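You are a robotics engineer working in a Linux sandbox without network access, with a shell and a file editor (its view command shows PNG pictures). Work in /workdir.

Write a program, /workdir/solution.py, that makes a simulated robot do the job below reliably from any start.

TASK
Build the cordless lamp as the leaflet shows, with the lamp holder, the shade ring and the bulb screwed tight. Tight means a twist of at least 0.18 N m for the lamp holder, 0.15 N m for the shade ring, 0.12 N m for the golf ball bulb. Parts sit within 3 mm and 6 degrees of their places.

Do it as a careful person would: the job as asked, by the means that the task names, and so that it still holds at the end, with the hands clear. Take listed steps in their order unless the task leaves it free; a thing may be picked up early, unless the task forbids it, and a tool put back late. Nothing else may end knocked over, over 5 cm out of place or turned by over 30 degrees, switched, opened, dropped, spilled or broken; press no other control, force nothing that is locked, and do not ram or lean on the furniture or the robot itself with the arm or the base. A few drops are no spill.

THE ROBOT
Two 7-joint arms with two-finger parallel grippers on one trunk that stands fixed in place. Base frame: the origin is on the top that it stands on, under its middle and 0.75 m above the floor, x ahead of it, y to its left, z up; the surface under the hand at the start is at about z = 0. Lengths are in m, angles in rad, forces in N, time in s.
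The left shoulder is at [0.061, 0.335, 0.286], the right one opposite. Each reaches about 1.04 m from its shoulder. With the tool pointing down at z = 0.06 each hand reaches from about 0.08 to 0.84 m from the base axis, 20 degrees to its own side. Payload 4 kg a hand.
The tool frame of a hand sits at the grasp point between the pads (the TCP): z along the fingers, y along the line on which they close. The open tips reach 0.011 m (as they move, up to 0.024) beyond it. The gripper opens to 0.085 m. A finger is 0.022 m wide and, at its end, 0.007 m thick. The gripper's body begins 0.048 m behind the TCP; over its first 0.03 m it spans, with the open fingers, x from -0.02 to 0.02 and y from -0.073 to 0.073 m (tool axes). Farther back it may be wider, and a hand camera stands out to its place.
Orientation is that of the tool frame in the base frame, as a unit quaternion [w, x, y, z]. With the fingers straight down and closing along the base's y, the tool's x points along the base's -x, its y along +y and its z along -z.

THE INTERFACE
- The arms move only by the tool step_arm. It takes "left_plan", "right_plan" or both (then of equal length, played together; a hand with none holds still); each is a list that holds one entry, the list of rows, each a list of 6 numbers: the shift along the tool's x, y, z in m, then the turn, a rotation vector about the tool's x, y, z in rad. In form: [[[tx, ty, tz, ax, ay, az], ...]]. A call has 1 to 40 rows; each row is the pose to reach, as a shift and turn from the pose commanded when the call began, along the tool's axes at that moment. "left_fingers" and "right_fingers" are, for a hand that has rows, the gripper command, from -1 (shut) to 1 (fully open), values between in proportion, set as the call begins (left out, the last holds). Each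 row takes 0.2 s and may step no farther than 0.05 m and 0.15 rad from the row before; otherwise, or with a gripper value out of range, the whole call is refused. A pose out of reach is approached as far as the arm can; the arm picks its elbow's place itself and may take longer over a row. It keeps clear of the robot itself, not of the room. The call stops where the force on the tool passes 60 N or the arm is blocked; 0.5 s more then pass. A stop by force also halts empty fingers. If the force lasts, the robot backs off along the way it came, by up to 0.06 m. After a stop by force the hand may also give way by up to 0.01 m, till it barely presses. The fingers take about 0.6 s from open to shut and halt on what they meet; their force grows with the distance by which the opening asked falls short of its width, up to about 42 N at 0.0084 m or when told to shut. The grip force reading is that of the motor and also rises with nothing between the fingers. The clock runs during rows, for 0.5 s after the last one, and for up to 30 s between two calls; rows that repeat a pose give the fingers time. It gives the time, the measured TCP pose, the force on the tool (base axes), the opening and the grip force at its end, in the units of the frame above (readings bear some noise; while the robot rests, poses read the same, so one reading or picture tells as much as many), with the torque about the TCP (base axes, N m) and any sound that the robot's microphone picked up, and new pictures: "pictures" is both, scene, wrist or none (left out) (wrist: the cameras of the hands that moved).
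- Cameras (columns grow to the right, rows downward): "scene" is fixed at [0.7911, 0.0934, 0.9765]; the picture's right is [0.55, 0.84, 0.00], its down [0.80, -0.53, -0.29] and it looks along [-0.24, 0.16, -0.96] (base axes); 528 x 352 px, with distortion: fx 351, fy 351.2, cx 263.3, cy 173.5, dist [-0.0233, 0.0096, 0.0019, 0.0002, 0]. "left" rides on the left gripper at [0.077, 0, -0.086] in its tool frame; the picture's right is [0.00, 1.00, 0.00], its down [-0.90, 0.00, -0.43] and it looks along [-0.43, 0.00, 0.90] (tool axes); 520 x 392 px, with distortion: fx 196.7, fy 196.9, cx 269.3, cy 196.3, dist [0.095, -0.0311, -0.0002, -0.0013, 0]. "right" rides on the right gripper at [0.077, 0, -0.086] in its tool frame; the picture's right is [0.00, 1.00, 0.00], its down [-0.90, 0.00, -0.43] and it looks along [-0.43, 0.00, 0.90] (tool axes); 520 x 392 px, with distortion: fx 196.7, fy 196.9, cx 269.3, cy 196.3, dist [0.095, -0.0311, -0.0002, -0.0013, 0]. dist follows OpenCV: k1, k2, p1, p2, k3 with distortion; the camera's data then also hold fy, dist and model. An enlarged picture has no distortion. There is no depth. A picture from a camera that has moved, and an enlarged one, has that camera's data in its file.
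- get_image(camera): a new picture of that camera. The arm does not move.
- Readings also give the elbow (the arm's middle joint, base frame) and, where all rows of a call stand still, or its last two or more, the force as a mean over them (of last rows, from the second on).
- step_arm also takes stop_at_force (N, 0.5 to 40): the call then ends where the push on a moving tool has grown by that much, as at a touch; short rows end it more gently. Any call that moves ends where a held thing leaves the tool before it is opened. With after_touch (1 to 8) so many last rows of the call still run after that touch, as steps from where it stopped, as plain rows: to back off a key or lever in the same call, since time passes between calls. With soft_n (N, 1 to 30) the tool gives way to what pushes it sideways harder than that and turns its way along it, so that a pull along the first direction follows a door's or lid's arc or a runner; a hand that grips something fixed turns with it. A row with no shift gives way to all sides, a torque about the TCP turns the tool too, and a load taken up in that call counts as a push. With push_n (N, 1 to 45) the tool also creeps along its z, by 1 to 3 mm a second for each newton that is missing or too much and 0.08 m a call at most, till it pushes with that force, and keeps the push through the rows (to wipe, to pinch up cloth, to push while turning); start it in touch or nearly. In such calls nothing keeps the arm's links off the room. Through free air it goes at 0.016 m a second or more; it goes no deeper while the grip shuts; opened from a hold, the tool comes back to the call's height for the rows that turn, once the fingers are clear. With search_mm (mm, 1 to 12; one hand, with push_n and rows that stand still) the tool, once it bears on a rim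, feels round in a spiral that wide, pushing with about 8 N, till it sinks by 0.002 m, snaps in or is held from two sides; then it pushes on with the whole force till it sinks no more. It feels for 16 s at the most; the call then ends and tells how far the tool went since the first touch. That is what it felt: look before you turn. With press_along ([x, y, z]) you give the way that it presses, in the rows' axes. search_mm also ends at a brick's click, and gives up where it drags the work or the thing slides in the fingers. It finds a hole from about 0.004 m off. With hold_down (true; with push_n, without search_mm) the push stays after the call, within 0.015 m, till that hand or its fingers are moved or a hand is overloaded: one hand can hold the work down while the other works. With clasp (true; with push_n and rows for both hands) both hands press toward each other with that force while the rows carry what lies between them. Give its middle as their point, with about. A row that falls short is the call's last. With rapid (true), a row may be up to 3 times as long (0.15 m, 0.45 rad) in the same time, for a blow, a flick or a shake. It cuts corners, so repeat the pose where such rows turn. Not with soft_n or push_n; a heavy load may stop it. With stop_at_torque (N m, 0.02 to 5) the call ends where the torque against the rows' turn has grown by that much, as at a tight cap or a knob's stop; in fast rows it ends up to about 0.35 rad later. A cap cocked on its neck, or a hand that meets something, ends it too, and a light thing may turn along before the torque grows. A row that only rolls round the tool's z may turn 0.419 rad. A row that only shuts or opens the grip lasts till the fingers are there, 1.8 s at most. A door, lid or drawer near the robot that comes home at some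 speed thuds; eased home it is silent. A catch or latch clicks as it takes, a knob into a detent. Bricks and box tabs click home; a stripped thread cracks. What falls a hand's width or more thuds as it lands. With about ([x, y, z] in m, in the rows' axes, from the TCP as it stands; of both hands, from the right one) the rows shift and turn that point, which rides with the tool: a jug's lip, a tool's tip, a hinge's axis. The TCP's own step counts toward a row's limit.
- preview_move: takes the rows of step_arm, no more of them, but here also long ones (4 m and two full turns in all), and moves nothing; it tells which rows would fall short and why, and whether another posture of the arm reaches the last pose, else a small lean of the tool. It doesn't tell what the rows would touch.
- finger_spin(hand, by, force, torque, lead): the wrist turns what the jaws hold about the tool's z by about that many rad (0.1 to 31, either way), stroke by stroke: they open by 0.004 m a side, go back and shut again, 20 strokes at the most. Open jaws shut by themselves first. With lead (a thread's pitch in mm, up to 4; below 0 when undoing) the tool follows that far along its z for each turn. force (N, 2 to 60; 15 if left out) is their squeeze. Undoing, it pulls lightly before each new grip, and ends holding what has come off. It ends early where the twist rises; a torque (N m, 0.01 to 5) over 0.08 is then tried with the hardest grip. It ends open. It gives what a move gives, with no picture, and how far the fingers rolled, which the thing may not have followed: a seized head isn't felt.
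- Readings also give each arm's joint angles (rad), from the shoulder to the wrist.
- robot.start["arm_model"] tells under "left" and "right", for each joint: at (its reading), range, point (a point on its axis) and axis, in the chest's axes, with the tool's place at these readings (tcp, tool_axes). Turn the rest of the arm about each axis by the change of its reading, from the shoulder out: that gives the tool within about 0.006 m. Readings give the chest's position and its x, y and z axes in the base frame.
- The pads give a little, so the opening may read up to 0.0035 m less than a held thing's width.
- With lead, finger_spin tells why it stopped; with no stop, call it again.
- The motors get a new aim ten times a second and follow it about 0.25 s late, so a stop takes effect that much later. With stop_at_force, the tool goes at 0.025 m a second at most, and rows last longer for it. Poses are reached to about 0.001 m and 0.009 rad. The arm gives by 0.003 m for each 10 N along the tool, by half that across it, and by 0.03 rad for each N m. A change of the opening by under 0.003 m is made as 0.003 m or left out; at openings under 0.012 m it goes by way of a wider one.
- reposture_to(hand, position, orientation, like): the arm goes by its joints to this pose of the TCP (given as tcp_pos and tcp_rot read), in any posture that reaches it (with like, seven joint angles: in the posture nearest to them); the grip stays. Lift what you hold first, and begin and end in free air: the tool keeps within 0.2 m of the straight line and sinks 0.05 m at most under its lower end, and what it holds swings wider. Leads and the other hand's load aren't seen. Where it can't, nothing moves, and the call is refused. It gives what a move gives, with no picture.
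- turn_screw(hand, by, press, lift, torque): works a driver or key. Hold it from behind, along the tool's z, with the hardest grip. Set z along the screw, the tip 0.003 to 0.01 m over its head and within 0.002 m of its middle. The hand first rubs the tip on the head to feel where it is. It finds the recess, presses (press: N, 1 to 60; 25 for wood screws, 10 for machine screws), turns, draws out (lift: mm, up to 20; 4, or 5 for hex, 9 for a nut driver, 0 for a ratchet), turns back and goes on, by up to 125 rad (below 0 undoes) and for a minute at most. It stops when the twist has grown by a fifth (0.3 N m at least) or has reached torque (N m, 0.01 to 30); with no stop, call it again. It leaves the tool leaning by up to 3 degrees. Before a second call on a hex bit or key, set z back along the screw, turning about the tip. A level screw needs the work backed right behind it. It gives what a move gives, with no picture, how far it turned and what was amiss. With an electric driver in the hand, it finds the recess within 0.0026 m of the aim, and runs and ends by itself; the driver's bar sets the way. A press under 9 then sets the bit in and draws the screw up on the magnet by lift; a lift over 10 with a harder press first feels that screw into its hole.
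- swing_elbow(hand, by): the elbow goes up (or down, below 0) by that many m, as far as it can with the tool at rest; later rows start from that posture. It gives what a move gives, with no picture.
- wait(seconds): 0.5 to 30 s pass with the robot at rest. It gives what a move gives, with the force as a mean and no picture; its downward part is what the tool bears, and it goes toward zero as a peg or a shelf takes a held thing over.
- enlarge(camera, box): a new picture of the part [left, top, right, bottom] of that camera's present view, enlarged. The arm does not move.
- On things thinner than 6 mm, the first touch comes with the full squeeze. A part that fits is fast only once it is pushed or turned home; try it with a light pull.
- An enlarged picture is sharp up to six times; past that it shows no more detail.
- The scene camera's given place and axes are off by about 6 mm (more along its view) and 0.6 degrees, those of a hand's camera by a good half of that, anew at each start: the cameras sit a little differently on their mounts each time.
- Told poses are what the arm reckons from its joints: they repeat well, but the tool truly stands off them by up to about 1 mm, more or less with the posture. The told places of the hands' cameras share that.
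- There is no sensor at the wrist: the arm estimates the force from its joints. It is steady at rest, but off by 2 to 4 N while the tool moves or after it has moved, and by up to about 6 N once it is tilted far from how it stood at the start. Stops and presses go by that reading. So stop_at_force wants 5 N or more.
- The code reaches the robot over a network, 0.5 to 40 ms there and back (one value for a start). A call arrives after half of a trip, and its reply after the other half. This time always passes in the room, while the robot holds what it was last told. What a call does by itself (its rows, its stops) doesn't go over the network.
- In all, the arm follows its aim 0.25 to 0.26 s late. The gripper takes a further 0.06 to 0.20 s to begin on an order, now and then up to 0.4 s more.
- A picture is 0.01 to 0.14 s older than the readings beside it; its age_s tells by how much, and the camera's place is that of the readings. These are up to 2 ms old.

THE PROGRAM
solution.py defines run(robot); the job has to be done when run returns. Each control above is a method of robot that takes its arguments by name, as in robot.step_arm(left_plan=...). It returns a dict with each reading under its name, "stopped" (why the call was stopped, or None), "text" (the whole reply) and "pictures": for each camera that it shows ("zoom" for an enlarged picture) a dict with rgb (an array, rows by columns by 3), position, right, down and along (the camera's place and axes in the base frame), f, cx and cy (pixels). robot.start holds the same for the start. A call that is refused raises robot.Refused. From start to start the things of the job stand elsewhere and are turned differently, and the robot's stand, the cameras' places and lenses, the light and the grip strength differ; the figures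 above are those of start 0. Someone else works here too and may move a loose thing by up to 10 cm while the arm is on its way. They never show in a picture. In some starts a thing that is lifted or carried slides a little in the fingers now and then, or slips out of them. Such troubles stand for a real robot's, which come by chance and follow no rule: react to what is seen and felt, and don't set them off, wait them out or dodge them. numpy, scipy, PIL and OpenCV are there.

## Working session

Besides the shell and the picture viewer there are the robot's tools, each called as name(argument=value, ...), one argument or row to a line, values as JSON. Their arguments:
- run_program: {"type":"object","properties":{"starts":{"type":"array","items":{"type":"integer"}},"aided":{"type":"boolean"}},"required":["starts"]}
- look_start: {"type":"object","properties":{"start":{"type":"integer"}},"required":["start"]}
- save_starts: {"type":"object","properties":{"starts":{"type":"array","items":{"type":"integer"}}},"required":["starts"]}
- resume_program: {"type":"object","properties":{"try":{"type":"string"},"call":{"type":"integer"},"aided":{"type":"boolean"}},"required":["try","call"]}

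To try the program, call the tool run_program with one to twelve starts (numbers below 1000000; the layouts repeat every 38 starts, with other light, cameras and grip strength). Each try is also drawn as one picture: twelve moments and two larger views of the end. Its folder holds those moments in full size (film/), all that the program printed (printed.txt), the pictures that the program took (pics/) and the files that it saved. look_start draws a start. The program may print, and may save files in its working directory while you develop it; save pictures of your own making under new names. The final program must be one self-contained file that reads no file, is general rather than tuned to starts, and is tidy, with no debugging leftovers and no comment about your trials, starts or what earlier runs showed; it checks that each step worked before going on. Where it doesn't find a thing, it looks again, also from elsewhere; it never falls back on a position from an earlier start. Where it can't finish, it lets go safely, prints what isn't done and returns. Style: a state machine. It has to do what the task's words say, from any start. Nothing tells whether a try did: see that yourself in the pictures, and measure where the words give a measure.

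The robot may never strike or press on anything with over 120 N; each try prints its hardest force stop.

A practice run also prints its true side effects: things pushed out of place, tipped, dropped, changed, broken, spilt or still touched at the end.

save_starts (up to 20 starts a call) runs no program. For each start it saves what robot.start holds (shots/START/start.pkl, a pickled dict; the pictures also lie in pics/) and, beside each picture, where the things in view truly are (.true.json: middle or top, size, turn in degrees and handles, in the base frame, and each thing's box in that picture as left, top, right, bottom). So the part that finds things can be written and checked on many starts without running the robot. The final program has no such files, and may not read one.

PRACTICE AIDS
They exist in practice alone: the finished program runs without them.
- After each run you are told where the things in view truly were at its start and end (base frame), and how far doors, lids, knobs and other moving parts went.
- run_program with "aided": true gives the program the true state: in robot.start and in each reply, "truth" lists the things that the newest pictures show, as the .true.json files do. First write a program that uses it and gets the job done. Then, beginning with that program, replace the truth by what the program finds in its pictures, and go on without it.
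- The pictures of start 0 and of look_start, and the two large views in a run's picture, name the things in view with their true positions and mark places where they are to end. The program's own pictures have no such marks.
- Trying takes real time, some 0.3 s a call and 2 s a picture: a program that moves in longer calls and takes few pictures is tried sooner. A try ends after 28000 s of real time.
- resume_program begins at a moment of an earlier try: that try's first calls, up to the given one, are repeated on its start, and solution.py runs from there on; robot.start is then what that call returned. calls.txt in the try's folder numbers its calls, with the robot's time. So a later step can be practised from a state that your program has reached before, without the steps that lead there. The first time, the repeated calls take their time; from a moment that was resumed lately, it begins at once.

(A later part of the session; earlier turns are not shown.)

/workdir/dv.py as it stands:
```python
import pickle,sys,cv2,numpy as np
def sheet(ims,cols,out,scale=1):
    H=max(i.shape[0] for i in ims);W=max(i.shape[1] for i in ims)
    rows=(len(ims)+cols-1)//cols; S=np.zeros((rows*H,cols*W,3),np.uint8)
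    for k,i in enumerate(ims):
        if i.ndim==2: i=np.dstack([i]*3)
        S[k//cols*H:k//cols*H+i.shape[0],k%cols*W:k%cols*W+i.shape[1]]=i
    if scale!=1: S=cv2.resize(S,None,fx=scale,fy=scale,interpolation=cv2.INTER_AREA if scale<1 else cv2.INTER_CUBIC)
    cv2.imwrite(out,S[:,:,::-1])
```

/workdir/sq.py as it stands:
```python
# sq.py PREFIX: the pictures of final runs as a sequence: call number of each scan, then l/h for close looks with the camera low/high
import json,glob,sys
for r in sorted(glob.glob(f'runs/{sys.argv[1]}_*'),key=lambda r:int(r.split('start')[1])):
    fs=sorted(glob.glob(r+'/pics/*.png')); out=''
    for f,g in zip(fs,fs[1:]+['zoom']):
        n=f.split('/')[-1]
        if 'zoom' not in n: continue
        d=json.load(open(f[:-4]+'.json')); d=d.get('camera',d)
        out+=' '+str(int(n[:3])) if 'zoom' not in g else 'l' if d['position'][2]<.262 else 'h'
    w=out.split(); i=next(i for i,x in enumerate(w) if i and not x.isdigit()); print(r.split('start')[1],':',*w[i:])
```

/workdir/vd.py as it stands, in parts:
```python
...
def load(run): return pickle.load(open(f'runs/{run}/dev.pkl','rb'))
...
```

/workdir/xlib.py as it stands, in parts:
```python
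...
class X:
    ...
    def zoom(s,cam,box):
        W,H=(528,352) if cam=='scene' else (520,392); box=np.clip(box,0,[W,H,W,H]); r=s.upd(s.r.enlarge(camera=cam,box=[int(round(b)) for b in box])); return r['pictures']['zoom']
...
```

run_program(
  starts=[110,111,112,113,114,116,117,118,119,120,132,153],
)

```text
start 110: the program ran to its end; ended at 1090 s after 552 calls; force stops 0; side effects: none; picture: runs/036_start110/film.png
truly, at the start (base frame, m): lamp base middle [0.524, -0.461, 0.114], turned -123.0 degrees; foot collar middle [0.426, -0.584, 0.014], turned 42.0 degrees; large crystal ball middle [0.222, -0.473, 0.031], turned -33.0 degrees; spacer middle [0.312, -0.66, 0.011], turned 145.0 degrees; medium crystal ball middle [0.171, -0.617, 0.022], turned 36.0 degrees; spacer middle [0.304, -0.439, 0.011], turned 42.0 degrees; small crystal ball middle [0.379, -0.534, 0.022], turned 176.0 degrees; neck sleeve middle [0.275, -0.717, 0.012], turned -171.0 degrees; drum shade middle [0.667, -0.202, 0.05], turned 52.0 degrees; lamp holder middle [0.67, -0.41, 0.034], turned 38.0 degrees; shade ring middle [0.729, -0.328, 0.013], turned -25.0 degrees; golf ball bulb middle [0.796, -0.311, 0.032], turned 38.0 degrees; cordless lamp leaflet middle [0.336, -0.129, 0.133], turned 45.0 degrees; teal shorts middle [0.773, 0.023, 0.036], its own corners (two of the hem, then the upper outer ends) [[0.71, 0.025, 0.006], [0.793, -0.05, 0.006], [0.786, -0.077, 0.03], [0.674, 0.0, 0.01]], the middle of its top edge [0.819, -0.049, 0.05], 19% lying open; lamp stem tray middle [0.304, -0.559, 0.008], turned 42.0 degrees; lamp shade tray middle [0.672, -0.282, 0.012], turned 38.0 degrees
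truly, at the end (base frame, m): lamp base middle [0.529, -0.458, 0.114], turned -174.0 degrees; foot collar middle [0.529, -0.458, 0.029], turned 1.0 degrees; large crystal ball middle [0.528, -0.458, 0.064], turned -156.0 degrees; spacer middle [0.529, -0.459, 0.151], turned -96.0 degrees; medium crystal ball middle [0.529, -0.459, 0.123], turned -174.0 degrees; spacer middle [0.529, -0.458, 0.096], turned 169.0 degrees; small crystal ball middle [0.528, -0.459, 0.174], turned -72.0 degrees; neck sleeve middle [0.529, -0.459, 0.203], turned -30.0 degrees; drum shade middle [0.529, -0.459, 0.262], turned 69.0 degrees; lamp holder middle [0.529, -0.458, 0.244], turned 75.0 degrees; shade ring middle [0.529, -0.458, 0.26], turned 117.0 degrees; golf ball bulb middle [0.529, -0.458, 0.282], turned 107.0 degrees
The lamp is built.

start 111: the program ran to its end; ended at 1106 s after 537 calls; force stops 0; side effects: none; picture: runs/036_start111/film.png
truly, at the start (base frame, m): lamp base middle [0.413, -0.274, 0.114], turned -102.0 degrees; foot collar middle [0.442, -0.462, 0.014], turned 59.0 degrees; large crystal ball middle [0.202, -0.47, 0.031], turned -149.0 degrees; spacer middle [0.343, -0.559, 0.011], turned -168.0 degrees; medium crystal ball middle [0.283, -0.503, 0.027], turned 59.0 degrees; spacer middle [0.281, -0.36, 0.011], turned 59.0 degrees; small crystal ball middle [0.371, -0.419, 0.022], turned 161.0 degrees; neck sleeve middle [0.424, -0.544, 0.017], turned 152.0 degrees; drum shade middle [0.51, -0.059, 0.05], turned 61.0 degrees; lamp holder middle [0.607, -0.204, 0.034], turned 61.0 degrees; shade ring middle [0.634, -0.125, 0.013], turned -64.0 degrees; golf ball bulb middle [0.666, -0.041, 0.022], turned 87.0 degrees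; cordless lamp leaflet middle [0.216, -0.064, 0.133], turned 59.0 degrees; lamp shade tray middle [0.558, -0.086, 0.012], turned 61.0 degrees; lamp stem tray middle [0.317, -0.475, 0.008], turned 59.0 degrees; teal shorts middle [0.59, 0.221, 0.036], its own corners (two of the hem, then the upper outer ends) [[0.53, 0.204, 0.006], [0.632, 0.158, 0.006], [0.633, 0.129, 0.03], [0.503, 0.17, 0.01]], the middle of its top edge [0.656, 0.166, 0.05], 19% lying open
truly, at the end (base frame, m): lamp base middle [0.415, -0.273, 0.114], turned -131.0 degrees; foot collar middle [0.414, -0.273, 0.029], turned -94.0 degrees; large crystal ball middle [0.415, -0.273, 0.064], turned 118.0 degrees; medium crystal ball middle [0.414, -0.272, 0.123], turned -79.0 degrees; spacer middle [0.414, -0.272, 0.096], turned -162.0 degrees; small crystal ball middle [0.414, -0.272, 0.174], turned 0.0 degrees; neck sleeve middle [0.415, -0.272, 0.203], turned 113.0 degrees; drum shade middle [0.415, -0.273, 0.262], turned 107.0 degrees; lamp holder middle [0.415, -0.273, 0.244], turned -94.0 degrees; shade ring middle [0.415, -0.273, 0.26], turned 106.0 degrees; golf ball bulb middle [0.415, -0.273, 0.282], turned 59.0 degrees
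The lamp is built.

start 112: the program ran to its end; ended at 955 s after 508 calls; force stops 0; side effects: none; picture: runs/036_start112/film.png
truly, at the start (base frame, m): lamp base middle [0.513, 0.269, 0.114], turned 53.0 degrees; foot collar middle [0.68, 0.234, 0.014], turned 130.0 degrees; large crystal ball middle [0.62, -0.002, 0.031], turned 143.0 degrees; spacer middle [0.756, 0.081, 0.011], turned -177.0 degrees; medium crystal ball middle [0.698, 0.059, 0.027], turned 130.0 degrees; spacer middle [0.532, 0.115, 0.011], turned 130.0 degrees; small crystal ball middle [0.632, 0.193, 0.022], turned -100.0 degrees; neck sleeve middle [0.699, 0.148, 0.017], turned 143.0 degrees; drum shade middle [0.307, 0.48, 0.05], turned 10.0 degrees; lamp holder middle [0.495, 0.478, 0.034], turned 128.0 degrees; shade ring middle [0.473, 0.561, 0.013], turned -17.0 degrees; golf ball bulb middle [0.409, 0.562, 0.023], turned -109.0 degrees; storm peg middle [0.659, -0.605, 0.243], turned -149.0 degrees; storm peg middle [0.698, -0.651, 0.243], turned -134.0 degrees; parcel label middle [0.66, -0.606, 0.125], turned -140.0 degrees; peg tray middle [0.718, -0.674, 0.237], turned -140.0 degrees
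truly, at the end (base frame, m): lamp base middle [0.513, 0.269, 0.114], turned 22.0 degrees; foot collar middle [0.513, 0.27, 0.029], turned 82.0 degrees; large crystal ball middle [0.514, 0.269, 0.064], turned 65.0 degrees; medium crystal ball middle [0.514, 0.27, 0.123], turned 93.0 degrees; spacer middle [0.514, 0.269, 0.096], turned 54.0 degrees; small crystal ball middle [0.514, 0.27, 0.174], turned -124.0 degrees; neck sleeve middle [0.514, 0.27, 0.203], turned 123.0 degrees; drum shade middle [0.513, 0.269, 0.262], turned 146.0 degrees; lamp holder middle [0.513, 0.269, 0.244], turned -46.0 degrees; shade ring middle [0.513, 0.269, 0.26], turned -56.0 degrees; golf ball bulb middle [0.513, 0.269, 0.282], turned 152.0 degrees
The lamp is built.

start 113: the program ran to its end; ended at 1041 s after 531 calls; force stops 0; side effects: none; picture: runs/036_start113/film.png
truly, at the start (base frame, m): lamp base middle [0.49, -0.48, 0.114], turned -69.0 degrees; foot collar middle [0.43, -0.639, 0.014], turned 42.0 degrees; large crystal ball middle [0.315, -0.642, 0.031], turned -139.0 degrees; spacer middle [0.316, -0.744, 0.011], turned 42.0 degrees; medium crystal ball middle [0.16, -0.579, 0.027], turned -36.0 degrees; spacer middle [0.306, -0.496, 0.011], turned 42.0 degrees; small crystal ball middle [0.326, -0.549, 0.022], turned -31.0 degrees; neck sleeve middle [0.312, -0.818, 0.012], turned -82.0 degrees; drum shade middle [0.658, -0.251, 0.05], turned 153.0 degrees; lamp holder middle [0.692, -0.449, 0.034], turned 42.0 degrees; shade ring middle [0.725, -0.389, 0.013], turned -60.0 degrees; golf ball bulb middle [0.802, -0.316, 0.023], turned -103.0 degrees; lamp stem tray middle [0.308, -0.616, 0.008], turned 42.0 degrees; cordless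 lamp leaflet middle [0.319, -0.192, 0.133], turned 41.0 degrees; teal shorts middle [0.767, -0.026, 0.036], its own corners (two of the hem, then the upper outer ends) [[0.705, -0.026, 0.006], [0.789, -0.099, 0.006], [0.782, -0.126, 0.03], [0.669, -0.051, 0.01]], the middle of its top edge [0.815, -0.098, 0.05], 19% lying open
truly, at the end (base frame, m): lamp base middle [0.49, -0.482, 0.114], turned -80.0 degrees; medium crystal ball middle [0.49, -0.481, 0.123], turned 178.0 degrees; spacer middle [0.491, -0.482, 0.096], turned -115.0 degrees; small crystal ball middle [0.491, -0.482, 0.174], turned 118.0 degrees; neck sleeve middle [0.49, -0.483, 0.203], turned 78.0 degrees; drum shade middle [0.49, -0.481, 0.262], turned 156.0 degrees; lamp holder middle [0.49, -0.482, 0.244], turned -113.0 degrees; shade ring middle [0.49, -0.482, 0.26], turned -90.0 degrees; golf ball bulb middle [0.49, -0.482, 0.282], turned 43.0 degrees; cordless lamp leaflet middle [0.319, -0.192, 0.133], turned 41.0 degrees
The lamp is built.

start 114: the program ran to its end; ended at 990 s after 514 calls; force stops 0; side effects: none; picture: runs/036_start114/film.png
truly, at the start (base frame, m): lamp base middle [0.379, 0.162, 0.114], turned -77.0 degrees; foot collar middle [0.606, 0.118, 0.014], turned 122.0 degrees; large crystal ball middle [0.521, -0.123, 0.031], turned -3.0 degrees; spacer middle [0.654, -0.013, 0.011], turned -53.0 degrees; medium crystal ball middle [0.559, -0.038, 0.027], turned 119.0 degrees; spacer middle [0.442, 0.021, 0.011], turned 122.0 degrees; small crystal ball middle [0.497, 0.049, 0.022], turned -94.0 degrees; neck sleeve middle [0.711, 0.014, 0.017], turned -153.0 degrees; drum shade middle [0.287, 0.378, 0.05], turned 122.0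 degrees; lamp holder middle [0.462, 0.393, 0.034], turned 122.0 degrees; shade ring middle [0.371, 0.466, 0.013], turned -161.0 degrees; golf ball bulb middle [0.313, 0.494, 0.022], turned -59.0 degrees; lamp shade tray middle [0.334, 0.408, 0.012], turned 122.0 degrees; lamp stem tray middle [0.561, 0.001, 0.008], turned 122.0 degrees; cordless lamp leaflet middle [0.196, 0.035, 0.133], turned 121.0 degrees
truly, at the end (base frame, m): lamp base middle [0.384, 0.163, 0.114], turned -95.0 degrees; foot collar middle [0.385, 0.163, 0.029], turned 37.0 degrees; large crystal ball middle [0.383, 0.164, 0.064], turned -58.0 degrees; medium crystal ball middle [0.384, 0.164, 0.123], turned 50.0 degrees; spacer middle [0.384, 0.162, 0.096], turned 162.0 degrees; small crystal ball middle [0.384, 0.164, 0.174], turned -95.0 degrees; neck sleeve middle [0.384, 0.164, 0.203], turned 32.0 degrees; drum shade middle [0.385, 0.164, 0.262], turned -98.0 degrees; lamp holder middle [0.384, 0.163, 0.244], turned -129.0 degrees; shade ring middle [0.384, 0.163, 0.26], turned 120.0 degrees; golf ball bulb middle [0.384, 0.163, 0.282], turned 65.0 degrees
The lamp is built.

start 116: the program ran to its end; ended at 966 s after 509 calls; force stops 0; side effects: none; picture: runs/036_start116/film.png
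truly, at the start (base frame, m): lamp base middle [0.46, 0.26, 0.114], turned 103.0 degrees; foot collar middle [0.654, 0.213, 0.014], turned 129.0 degrees; large crystal ball middle [0.605, -0.023, 0.031], turned 70.0 degrees; spacer middle [0.718, 0.137, 0.011], turned 169.0 degrees; medium crystal ball middle [0.655, 0.121, 0.027], turned 126.0 degrees; spacer middle [0.503, 0.099, 0.011], turned 129.0 degrees; small crystal ball middle [0.604, 0.175, 0.022], turned 46.0 degrees; neck sleeve middle [0.698, 0.08, 0.017], turned 142.0 degrees; drum shade middle [0.288, 0.435, 0.05], turned -171.0 degrees; lamp holder middle [0.478, 0.482, 0.034], turned 131.0 degrees; shade ring middle [0.412, 0.58, 0.013], turned 146.0 degrees; golf ball bulb middle [0.375, 0.649, 0.023], turned 171.0 degrees; storm peg middle [0.606, -0.626, 0.243], turned -150.0 degrees; storm peg middle [0.644, -0.673, 0.243], turned -135.0 degrees; parcel label middle [0.607, -0.626, 0.125], turned -141.0 degrees; peg tray middle [0.662, -0.696, 0.237], turned -141.0 degrees
truly, at the end (base frame, m): lamp base middle [0.461, 0.259, 0.114], turned 48.0 degrees; foot collar middle [0.462, 0.258, 0.029], turned 33.0 degrees; large crystal ball middle [0.461, 0.259, 0.064], turned 32.0 degrees; spacer middle [0.461, 0.259, 0.151], turned 59.0 degrees; medium crystal ball middle [0.461, 0.259, 0.123], turned 30.0 degrees; spacer middle [0.462, 0.258, 0.096], turned 85.0 degrees; small crystal ball middle [0.462, 0.259, 0.174], turned -19.0 degrees; neck sleeve middle [0.462, 0.259, 0.203], turned 72.0 degrees; drum shade middle [0.462, 0.258, 0.262], turned -74.0 degrees; lamp holder middle [0.461, 0.259, 0.244], turned -70.0 degrees; shade ring middle [0.461, 0.259, 0.26], turned -22.0 degrees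; golf ball bulb middle [0.461, 0.259, 0.282], turned -144.0 degrees
The lamp is built.

start 117: the program ran to its end; ended at 983 s after 520 calls; force stops 0; side effects: none; picture: runs/036_start117/film.png
truly, at the start (base frame, m): lamp base middle [0.466, 0.222, 0.114], turned 24.0 degrees; foot collar middle [0.621, 0.123, 0.014], turned 121.0 degrees; large crystal ball middle [0.481, -0.072, 0.031], turned -107.0 degrees; spacer middle [0.674, 0.026, 0.011], turned 131.0 degrees; medium crystal ball middle [0.582, -0.042, 0.027], turned -164.0 degrees; spacer middle [0.457, 0.028, 0.011], turned 121.0 degrees; small crystal ball middle [0.544, 0.058, 0.022], turned 121.0 degrees; neck sleeve middle [0.682, -0.075, 0.012], turned -169.0 degrees; drum shade middle [0.298, 0.395, 0.05], turned 64.0 degrees; lamp holder middle [0.491, 0.394, 0.034], turned 121.0 degrees; shade ring middle [0.449, 0.463, 0.013], turned 121.0 degrees; golf ball bulb middle [0.385, 0.552, 0.022], turned -48.0 degrees; lamp shade tray middle [0.364, 0.41, 0.012], turned 121.0 degrees; lamp stem tray middle [0.575, 0.007, 0.008], turned 121.0 degrees; cordless lamp leaflet middle [0.192, 0.051, 0.133], turned 121.0 degrees
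truly, at the end (base frame, m): lamp base middle [0.465, 0.222, 0.114], turned -15.0 degrees; foot collar middle [0.466, 0.222, 0.029], turned 41.0 degrees; large crystal ball middle [0.465, 0.223, 0.064], turned -112.0 degrees; medium crystal ball middle [0.466, 0.223, 0.123], turned 123.0 degrees; spacer middle [0.466, 0.223, 0.096], turned -119.0 degrees; small crystal ball middle [0.466, 0.223, 0.174], turned 107.0 degrees; neck sleeve middle [0.466, 0.223, 0.203], turned 101.0 degrees; drum shade middle [0.464, 0.223, 0.262], turned 99.0 degrees; lamp holder middle [0.465, 0.222, 0.244], turned -40.0 degrees; shade ring middle [0.465, 0.222, 0.26], turned -159.0 degrees; golf ball bulb middle [0.465, 0.222, 0.282], turned 22.0 degrees
The lamp is built.

start 118: the program ran to its end; ended at 997 s after 523 calls; force stops 0; side effects: none; picture: runs/036_start118/film.png
truly, at the start (base frame, m): lamp base middle [0.49, -0.403, 0.114], turned 1.0 degrees; foot collar middle [0.451, -0.605, 0.014], turned 39.0 degrees; large crystal ball middle [0.21, -0.528, 0.031], turned 117.0 degrees; spacer middle [0.315, -0.688, 0.011], turned -174.0 degrees; medium crystal ball middle [0.324, -0.597, 0.027], turned 82.0 degrees; spacer middle [0.336, -0.454, 0.011], turned 39.0 degrees; small crystal ball middle [0.377, -0.536, 0.022], turned 39.0 degrees; neck sleeve middle [0.405, -0.678, 0.017], turned -82.0 degrees; drum shade middle [0.693, -0.255, 0.05], turned 63.0 degrees; lamp holder middle [0.707, -0.421, 0.034], turned 36.0 degrees; shade ring middle [0.772, -0.374, 0.013], turned 36.0 degrees; golf ball bulb middle [0.837, -0.327, 0.032], turned 36.0 degrees; cordless lamp leaflet middle [0.369, -0.152, 0.133], turned 33.0 degrees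; lamp stem tray middle [0.33, -0.574, 0.008], turned 39.0 degrees; teal shorts middle [0.827, -0.015, 0.036], its own corners (two of the hem, then the upper outer ends) [[0.764, -0.011, 0.006], [0.844, -0.089, 0.006], [0.835, -0.116, 0.03], [0.728, -0.033, 0.01]], the middle of its top edge [0.87, -0.09, 0.05], 19% lying open; lamp shade tray middle [0.713, -0.293, 0.012], turned 36.0 degrees
truly, at the end (base frame, m): lamp base middle [0.493, -0.402, 0.114], turned -35.0 degrees; large crystal ball middle [0.493, -0.402, 0.064], turned -39.0 degrees; spacer middle [0.492, -0.402, 0.096], turned -10.0 degrees; small crystal ball middle [0.493, -0.402, 0.174], turned -5.0 degrees; neck sleeve middle [0.493, -0.401, 0.203], turned -123.0 degrees; drum shade middle [0.493, -0.403, 0.262], turned -35.0 degrees; lamp holder middle [0.493, -0.402, 0.244], turned -26.0 degrees; shade ring middle [0.493, -0.402, 0.26], turned -123.0 degrees; golf ball bulb middle [0.493, -0.402, 0.282], turned 161.0 degrees
The lamp is built.

start 119: the program ran to its end; ended at 940 s after 488 calls; force stops 0; side effects: none; picture: runs/036_start119/film.png
truly, at the start (base frame, m): lamp base middle [0.393, 0.227, 0.114], turned -162.0 degrees; foot collar middle [0.61, 0.245, 0.014], turned 137.0 degrees; large crystal ball middle [0.534, 0.055, 0.031], turned 137.0 degrees; spacer middle [0.723, 0.139, 0.011], turned 137.0 degrees; medium crystal ball middle [0.674, 0.102, 0.027], turned -95.0 degrees; spacer middle [0.476, 0.11, 0.011], turned 137.0 degrees; small crystal ball middle [0.585, 0.163, 0.022], turned 4.0 degrees; neck sleeve middle [0.8, 0.128, 0.012], turned 171.0 degrees; drum shade middle [0.239, 0.444, 0.05], turned 38.0 degrees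; lamp holder middle [0.403, 0.471, 0.034], turned 136.0 degrees; shade ring middle [0.341, 0.54, 0.013], turned -157.0 degrees; golf ball bulb middle [0.288, 0.583, 0.032], turned 136.0 degrees; cordless lamp leaflet middle [0.221, 0.084, 0.133], turned 135.0 degrees; lamp shade tray middle [0.276, 0.455, 0.012], turned 136.0 degrees; lamp stem tray middle [0.596, 0.121, 0.008], turned 137.0 degrees
truly, at the end (base frame, m): lamp base middle [0.395, 0.227, 0.114], turned 163.0 degrees; foot collar middle [0.396, 0.227, 0.029], turned 33.0 degrees; large crystal ball middle [0.396, 0.227, 0.064], turned 98.0 degrees; spacer middle [0.395, 0.228, 0.151], turned 55.0 degrees; medium crystal ball middle [0.396, 0.227, 0.123], turned -159.0 degrees; spacer middle [0.396, 0.227, 0.096], turned -122.0 degrees; small crystal ball middle [0.395, 0.226, 0.174], turned 103.0 degrees; neck sleeve middle [0.395, 0.227, 0.203], turned 52.0 degrees; drum shade middle [0.396, 0.226, 0.262], turned 158.0 degrees; lamp holder middle [0.395, 0.227, 0.244], turned 135.0 degrees; shade ring middle [0.395, 0.227, 0.26], turned 92.0 degrees; golf ball bulb middle [0.395, 0.227, 0.282], turned 169.0 degrees; lamp shade tray middle [0.276, 0.455, 0.012], turned 136.0 degrees
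The lamp is built.

start 120: the program ran to its end; ended at 1002 s after 524 calls; force stops 0; side effects: none; picture: runs/036_start120/film.png
truly, at the start (base frame, m): lamp base middle [0.446, 0.233, 0.114], turned -112.0 degrees; foot collar middle [0.642, 0.202, 0.014], turned 131.0 degrees; large crystal ball middle [0.563, 0.043, 0.031], turned -51.0 degrees; spacer middle [0.677, 0.093, 0.011], turned -17.0 degrees; medium crystal ball middle [0.576, -0.046, 0.027], turned -64.0 degrees; spacer middle [0.494, 0.082, 0.011], turned 131.0 degrees; small crystal ball middle [0.593, 0.16, 0.022], turned -33.0 degrees; neck sleeve middle [0.711, 0.176, 0.017], turned -15.0 degrees; drum shade middle [0.274, 0.423, 0.05], turned -115.0 degrees; lamp holder middle [0.454, 0.457, 0.034], turned 134.0 degrees; shade ring middle [0.421, 0.507, 0.013], turned -111.0 degrees; golf ball bulb middle [0.317, 0.598, 0.024], turned -43.0 degrees; cordless lamp leaflet middle [0.241, 0.061, 0.133], turned 125.0 degrees; lamp shade tray middle [0.327, 0.446, 0.012], turned 134.0 degrees; lamp stem tray middle [0.614, 0.08, 0.008], turned 131.0 degrees
truly, at the end (base frame, m): lamp base middle [0.449, 0.234, 0.114], turned -144.0 degrees; foot collar middle [0.45, 0.235, 0.029], turned 92.0 degrees; large crystal ball middle [0.45, 0.234, 0.064], turned -104.0 degrees; spacer middle [0.45, 0.233, 0.151], turned -122.0 degrees; medium crystal ball middle [0.449, 0.233, 0.123], turned -102.0 degrees; spacer middle [0.45, 0.233, 0.096], turned 117.0 degrees; small crystal ball middle [0.449, 0.234, 0.174], turned -65.0 degrees; neck sleeve middle [0.45, 0.234, 0.203], turned 178.0 degrees; drum shade middle [0.449, 0.233, 0.262], turned 98.0 degrees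; lamp holder middle [0.449, 0.234, 0.244], turned 128.0 degrees; shade ring middle [0.449, 0.234, 0.26], turned 61.0 degrees; golf ball bulb middle [0.449, 0.234, 0.282], turned -96.0 degrees
The lamp is built.

start 132: the program ran to its end; ended at 1001 s after 508 calls; force stops 0; side effects: none; picture: runs/036_start132/film.png
truly, at the start (base frame, m): lamp base middle [0.494, -0.358, 0.114], turned 38.0 degrees; foot collar middle [0.452, -0.563, 0.014], turned 44.0 degrees; large crystal ball middle [0.266, -0.478, 0.031], turned 44.0 degrees; spacer middle [0.327, -0.635, 0.011], turned -174.0 degrees; medium crystal ball middle [0.225, -0.564, 0.027], turned 127.0 degrees; spacer middle [0.324, -0.423, 0.011], turned 44.0 degrees; small crystal ball middle [0.372, -0.501, 0.022], turned 44.0 degrees; neck sleeve middle [0.264, -0.679, 0.012], turned -119.0 degrees; drum shade middle [0.641, -0.197, 0.05], turned 44.0 degrees; lamp holder middle [0.691, -0.364, 0.034], turned 44.0 degrees; shade ring middle [0.768, -0.299, 0.013], turned 139.0 degrees; golf ball bulb middle [0.839, -0.255, 0.022], turned -49.0 degrees; cordless lamp leaflet middle [0.359, -0.096, 0.133], turned 34.0 degrees; lamp stem tray middle [0.329, -0.543, 0.008], turned 44.0 degrees
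truly, at the end (base frame, m): lamp base middle [0.494, -0.358, 0.114], turned 10.0 degrees; foot collar middle [0.495, -0.359, 0.029], turned -117.0 degrees; large crystal ball middle [0.495, -0.358, 0.064], turned -58.0 degrees; medium crystal ball middle [0.495, -0.358, 0.123], turned -28.0 degrees; spacer middle [0.495, -0.358, 0.096], turned -7.0 degrees; small crystal ball middle [0.495, -0.358, 0.174], turned -110.0 degrees; neck sleeve middle [0.494, -0.358, 0.203], turned 56.0 degrees; drum shade middle [0.495, -0.358, 0.262], turned -109.0 degrees; lamp holder middle [0.494, -0.358, 0.244], turned -19.0 degrees; shade ring middle [0.494, -0.358, 0.26], turned -161.0 degrees; golf ball bulb middle [0.494, -0.358, 0.282], turned -114.0 degrees
The lamp is built.

start 153: the program ran to its end; ended at 1012 s after 525 calls; force stops 0; side effects: none; picture: runs/036_start153/film.png
truly, at the start (base frame, m): lamp base middle [0.437, 0.277, 0.114], turned -133.0 degrees; foot collar middle [0.611, 0.257, 0.014], turned 136.0 degrees; large crystal ball middle [0.534, 0.067, 0.031], turned 136.0 degrees; spacer middle [0.642, 0.165, 0.011], turned -8.0 degrees; medium crystal ball middle [0.584, -0.006, 0.027], turned -148.0 degrees; spacer middle [0.476, 0.123, 0.011], turned 136.0 degrees; small crystal ball middle [0.514, 0.164, 0.022], turned 69.0 degrees; neck sleeve middle [0.697, 0.181, 0.017], turned 86.0 degrees; drum shade middle [0.237, 0.43, 0.05], turned 136.0 degrees; lamp holder middle [0.402, 0.487, 0.034], turned 136.0 degrees; shade ring middle [0.357, 0.536, 0.013], turned -53.0 degrees; golf ball bulb middle [0.276, 0.555, 0.023], turned -139.0 degrees; cordless lamp leaflet middle [0.209, 0.076, 0.133], turned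 132.0 degrees; lamp shade tray middle [0.275, 0.47, 0.012], turned 136.0 degrees; lamp stem tray middle [0.596, 0.133, 0.008], turned 136.0 degrees
truly, at the end (base frame, m): lamp base middle [0.438, 0.276, 0.114], turned -151.0 degrees; foot collar middle [0.438, 0.277, 0.029], turned 84.0 degrees; large crystal ball middle [0.438, 0.277, 0.064], turned 110.0 degrees; spacer middle [0.438, 0.276, 0.151], turned 159.0 degrees; medium crystal ball middle [0.438, 0.277, 0.123], turned 170.0 degrees; spacer middle [0.438, 0.275, 0.096], turned 89.0 degrees; small crystal ball middle [0.438, 0.276, 0.174], turned 132.0 degrees; neck sleeve middle [0.438, 0.276, 0.203], turned -180.0 degrees; drum shade middle [0.438, 0.275, 0.262], turned -151.0 degrees; lamp holder middle [0.438, 0.276, 0.244], turned -89.0 degrees; shade ring middle [0.438, 0.276, 0.26], turned 53.0 degrees; golf ball bulb middle [0.438, 0.276, 0.282], turned -27.0 degrees
The lamp is built.
```

```bash
cd /workdir && cmp solution.py runs/036_start110/solution.py && echo same
python3 sq.py 036; export OMP_NUM_THREADS=1; cat > t58.py <<'E'
# yaw of shade and holder against the base through the last three steps (aided dev runs)
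from vd import *
def m(x,p): return (x+p/2)%p-p/2
for run in [r for p in sys.argv[1:] for r in sorted(glob.glob(f'runs/{p}_*'))]:
    D=load(run[5:]); marks={}
    for s in D['snap']: marks[s['state'],s['done']]=s['call']
    out=[]; h0=None
    for key in (('check',8),('screw',9),('check',9),('check',10)):
        for r in D['rec']:
            y={t['name']:t['yaw'] for t in r['truth'] or []}
            if key in marks and marks[key]<r['call']<marks[key]+40 and {'lamp base','drum shade','lamp holder'}<=set(y):
                h=y['lamp holder']-y['lamp base']; h0=h if h0 is None else h0
                out.append('shade %+3.0f holder %+3.0f base %+4.0f'%(m(y['drum shade']-y['lamp base'],120),m(h-h0,360),y['lamp base'])); break
        else: out.append(' '*30)
    print(run[5:].ljust(13),' | '.join(out))
E
python3 t58.py 023 026 033
```

```text
same
110 : 64ll 87llhhh 120llhhh 151llhhh 184llhhh 216llhhh 246llhhh 277l 292 297llhhh 327llhhhhhh 424llhhh 461llhhhhh 541llhhhhh
111 : 68llhhh 104l 112llhhh 159llhhh 189llhhhh 222llhhh 252llhhhh 284llhhh 312llhhhhhh 407llhhh 434llhhhhh 506llhhhhhhh
112 : 66llhhh 99llhhh 131llhhh 160llhhh 189llhhh 218llhhh 246llhhh 274llhhhhhh 372llhhh 400llhhhhh 476llhhhhhhh
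113 : 61llhhh 97llhhh 131llhhh 163llhhhh 196llhhh 225llhhh 257llhhh 286llhhhhhh 395llhhh 423llhhhhh 501llhhhhhhh
114 : 69llhhh 102llhhh 133llhhh 162llhhh 191llhhh 221llhhh 249llhhh 277llhhhhhh 387llhhh 414llhhhhh 484llhhhhhhh
116 : 66llhhh 99llhhh 130llhhh 159llhhh 189llhhhh 220llhhh 248llhhh 276llhhhhhh 369llhhh 399llhhhhh 475llhhhhhhh
117 : 62llhhh 95llhhh 126llhhh 157llhhhh 189llhhh 219llhhh 247llhhh 277llhhhhhh 370llhhhh 399llhhhhh 471ll 490llhhhhhhh
118 : 66llhhh 102llhhh 134llhhh 163llhhhh 196ll 215llhhh 245llhhh 274llhhh 303llhhhhhh 409llhhh 436llhhhhh 509llhhhhh
119 : 67llhhh 100llhhh 131llhhh 164llhhh 193llhhh 223llhhh 251llhhh 281llhhhhhh 375llhhh 405llhhhhh 475llhhhhh
120 : 66llhhh 99llhhh 131llhhh 160llhhh 189llhhh 218llhhh 246llhhh 276llhhhhhh 378l 386 391llhhh 418llhhhhh 489llhhhhhhh
132 : 68llhhh 103llhhh 134llhhh 163llhhh 194llhhh 225llhhh 255llhhh 285llhhhhhh 378llhhh 405llhhhhh 478llhhhhhhh
153 : 70llhhh 103llhhh 133llhhh 163llhhh 192llhhh 221llhhh 249llhhh 279llhhhhhh 392llhhh 419llhhhhh 496llhhhhhhhTraceback (most recent call last):
  File "/workdir/t58.py", line 10, in <module>
    y={t['name']:t['yaw'] for t in r['truth'] or []}
                 ~^^^^^^^
KeyError: 'yaw'
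```

```bash
cd /workdir && export OMP_NUM_THREADS=1 && sed -i "s/for t in r\['truth'\] or \[\]}/for t in r['truth'] or [] if 'yaw' in t}/" t58.py && python3 t58.py 023 026 033 | sed 's/shade/s/g;s/holder/h/g;s/base/b/g' | tr -s ' '; python3 - <<'E'
from vd import *
ims=[]
for run,lo,hi in ((110,64,88),(110,277,298),(111,104,152),(117,370,398)):
    for f in sorted(glob.glob(f'runs/036_start{run}/pics/*zoom.png')):
        n=f.split('/')[-1]
        if lo<=int(n[:3])<=hi:
            im=cv2.resize(cv2.imread(f)[...,::-1],(260,196),interpolation=cv2.INTER_AREA); cv2.putText(im,f'{run}/{n[:3]}',(5,15),0,.5,(255,255,0),1); ims.append(im)
sheet(ims,6,'v/a.png',1.0)
E
```

```text
023_start11 s +5 h +0 b +13 | s +5 h +0 b +13 | s +1 h -4 b -1 | s -1 h -5 b -26
023_start20 s +3 h +0 b +37 | s +3 h +0 b +37 | s -4 h -7 b +13 | s -5 h -8 b -12
023_start22 s +4 h +0 b -178 | s +5 h +0 b -178 | s -1 h -6 b +171 | s -1 h -6 b +149
023_start23 s +5 h +0 b +110 | s +5 h +0 b +110 | s +4 h -1 b +107 | s +3 h -2 b +89
023_start24 s +4 h +0 b -173 | s +4 h +0 b -173 | s -2 h -5 b +179 | s -2 h -6 b +158
023_start25 s +5 h +0 b +18 | s +5 h +0 b +18 | s +0 h -5 b +18 | s -1 h -5 b -3
023_start26 s +4 h +0 b +135 | s +4 h +0 b +135 | s +3 h -2 b +119 | s +2 h -3 b +93
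023_start27 s +5 h +0 b -90 | s +5 h +0 b -90 | s +2 h -3 b -94 | s -3 h -9 b -114
023_start28 s +5 h +0 b -86 | s +5 h +0 b -86 | s +1 h -4 b -99 | s +0 h -5 b -119
023_start29 s +5 h +0 b -31 | s +5 h +0 b -31 | s +3 h -2 b -32 | s -6 h -11 b -42
023_start30 s +4 h +0 b -54 | s +4 h +0 b -54 | s +4 h +0 b -55 | s +2 h -1 b -61
023_start31 s +7 h +0 b -90 | s +7 h +0 b -90 | s +1 h -5 b -102 | s +0 h -6 b -118
026_start108 s +4 h +0 b -68 | s +4 h +0 b -68 | s -4 h -7 b -91 | s -6 h -9 b -115
026_start41 s +5 h +0 b +16 | s +5 h +0 b +16 | s +1 h -4 b +6 | s +0 h -4 b -2
026_start42 s +2 h +0 b -14 | s +2 h +0 b -14 | s -1 h -3 b -14 | s -8 h -10 b -31
026_start45 s +4 h +0 b +39 | s +4 h +0 b +39 | s -2 h -5 b +34 | s -3 h -6 b +21
026_start48 s +5 h +0 b -126 | s +4 h -1 b -125 | s -1 h -6 b -128 | s -2 h -7 b -149
026_start49 s +3 h +0 b -12 | s +3 h +0 b -12 | s +0 h -3 b -26 | s -1 h -4 b -51
026_start50 s +5 h +0 b -126 | s +5 h +0 b -126 | s +1 h -3 b -126 | s +0 h -5 b -143
026_start51 s +4 h +0 b -154 | s +4 h +0 b -154 | s +2 h -1 b -154 | s -2 h -5 b -166
026_start52 s +6 h +0 b -92 | s +6 h +0 b -92 | s +3 h -3 b -92 | s -2 h -8 b -101
026_start53 s +4 h +0 b -25 | s +4 h +0 b -25 | s -4 h -7 b -25 | s -5 h -8 b -33
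026_start57 s +5 h +0 b -165 | s +6 h +0 b -165 | s +1 h -4 b -165 | s +0 h -5 b -166
026_start74 s +5 h +0 b +16 | s +5 h +0 b +16 | s +0 h -5 b +0 | s -1 h -6 b -15
033_start94 s +7 h +0 b +29 | s +7 h +0 b +29 | s +5 h -2 b +29 | s +3 h -4 b +26
```

View /workdir/v/a.png

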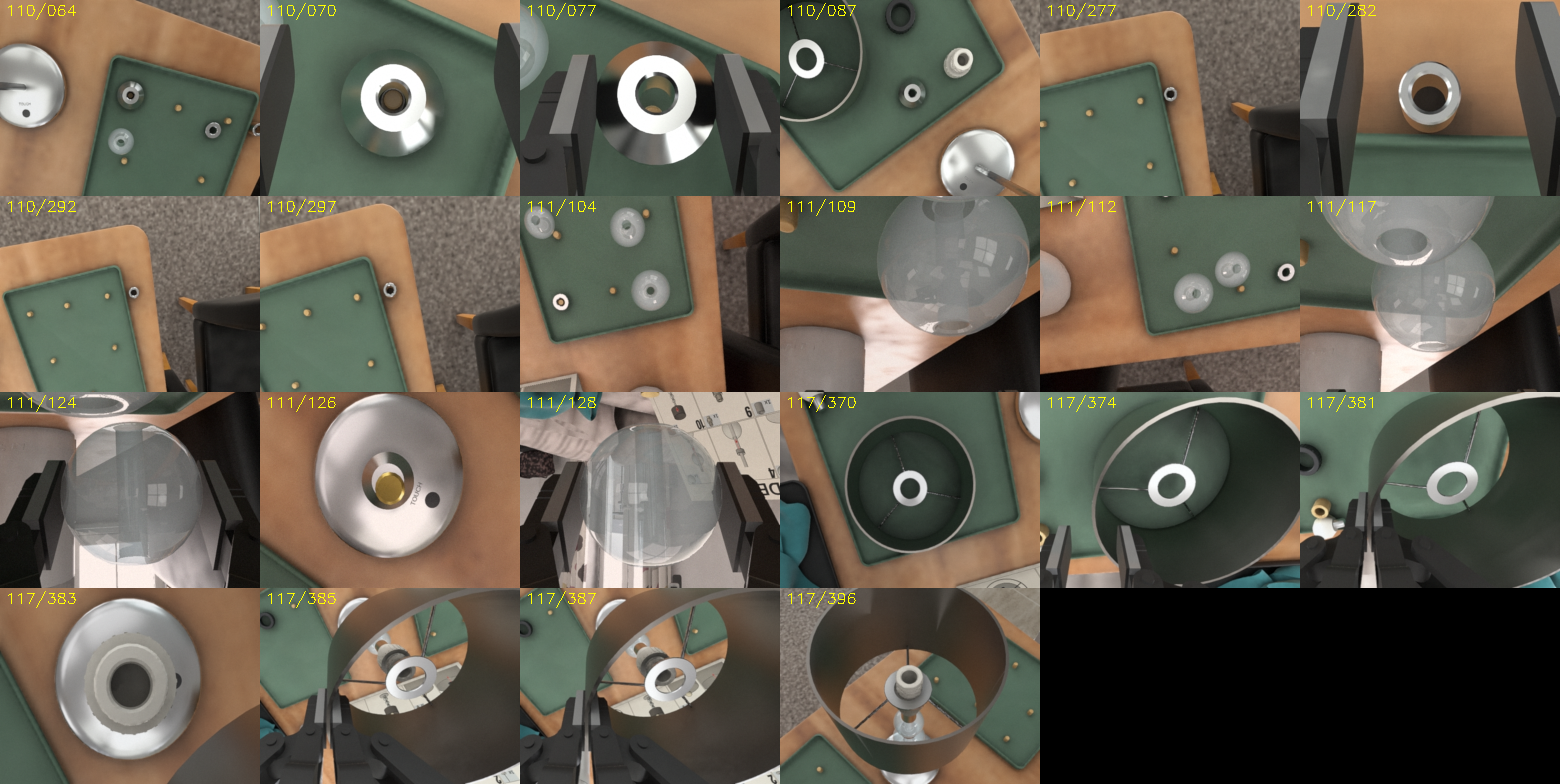

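```bash
cd /workdir && ls && cat mk.sh && wc -l solution.py && cat src/p0.py src/p1.py src/p2.py src/p3.py src/p4.py | diff - solution.py | head; ls -d */ ; ls tries 2>/dev/null | tail -30
```

```text
__pycache__
dev.py
dv.py
ed.py
ex.sh
fake.py
fz.log
fz.py
lg.sh
mk.sh
mont.py
old
pics
ps.py
runs
scans.pkl
shots
solution.py
sq.py
src
st.py
start0
t1.py
t10.py
t11.py
t12.py
t13.py
t14.py
t15.py
t16.py
t17.py
t18.py
t19.py
t2.py
t20.py
t21.py
t22.py
t23.py
t24.py
t25.py
t3.py
t30.py
t31.py
t32.py
t33.py
t34.py
t35.py
t36.py
t37.py
t38.py
t39.py
t4.py
t40.py
t41.py
t42.py
t43.py
t44.py
t45.py
t46.py
t47.py
t48.py
t49.py
t5.py
t50.py
t51.py
t52.py
t53.py
t54.py
t55.py
t56.py
t57.py
t58.py
t6.py
t7.py
t8.py
t9.py
tw.py
v
vd.py
x1.py
xlib.py
xt.py
#!/bin/sh
# mk.sh [stop_after]: development build; mk.sh final: plain build
cd /workdir
cat src/p0.py src/p1.py src/p2.py src/p3.py src/p4.py > solution.py
if [ "$1" != final ]; then cat dev.py >> solution.py; echo "STOP_AFTER = ${1:-99}" >> solution.py; fi
python3 -m py_compile solution.py && wc -l solution.py
1841 solution.py
__pycache__/
old/
pics/
runs/
shots/
src/
start0/
v/
```

```bash
cd /workdir; cat t58.py
```

```text
# yaw of shade and holder against the base through the last three steps (aided dev runs)
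from vd import *
def m(x,p): return (x+p/2)%p-p/2
for run in [r for p in sys.argv[1:] for r in sorted(glob.glob(f'runs/{p}_*'))]:
    D=load(run[5:]); marks={}
    for s in D['snap']: marks[s['state'],s['done']]=s['call']
    out=[]; h0=None
    for key in (('check',8),('screw',9),('check',9),('check',10)):
        for r in D['rec']:
            y={t['name']:t['yaw'] for t in r['truth'] or [] if 'yaw' in t}
            if key in marks and marks[key]<r['call']<marks[key]+40 and {'lamp base','drum shade','lamp holder'}<=set(y):
                h=y['lamp holder']-y['lamp base']; h0=h if h0 is None else h0
                out.append('shade %+3.0f holder %+3.0f base %+4.0f'%(m(y['drum shade']-y['lamp base'],120),m(h-h0,360),y['lamp base'])); break
        else: out.append(' '*30)
    print(run[5:].ljust(13),' | '.join(out))
```

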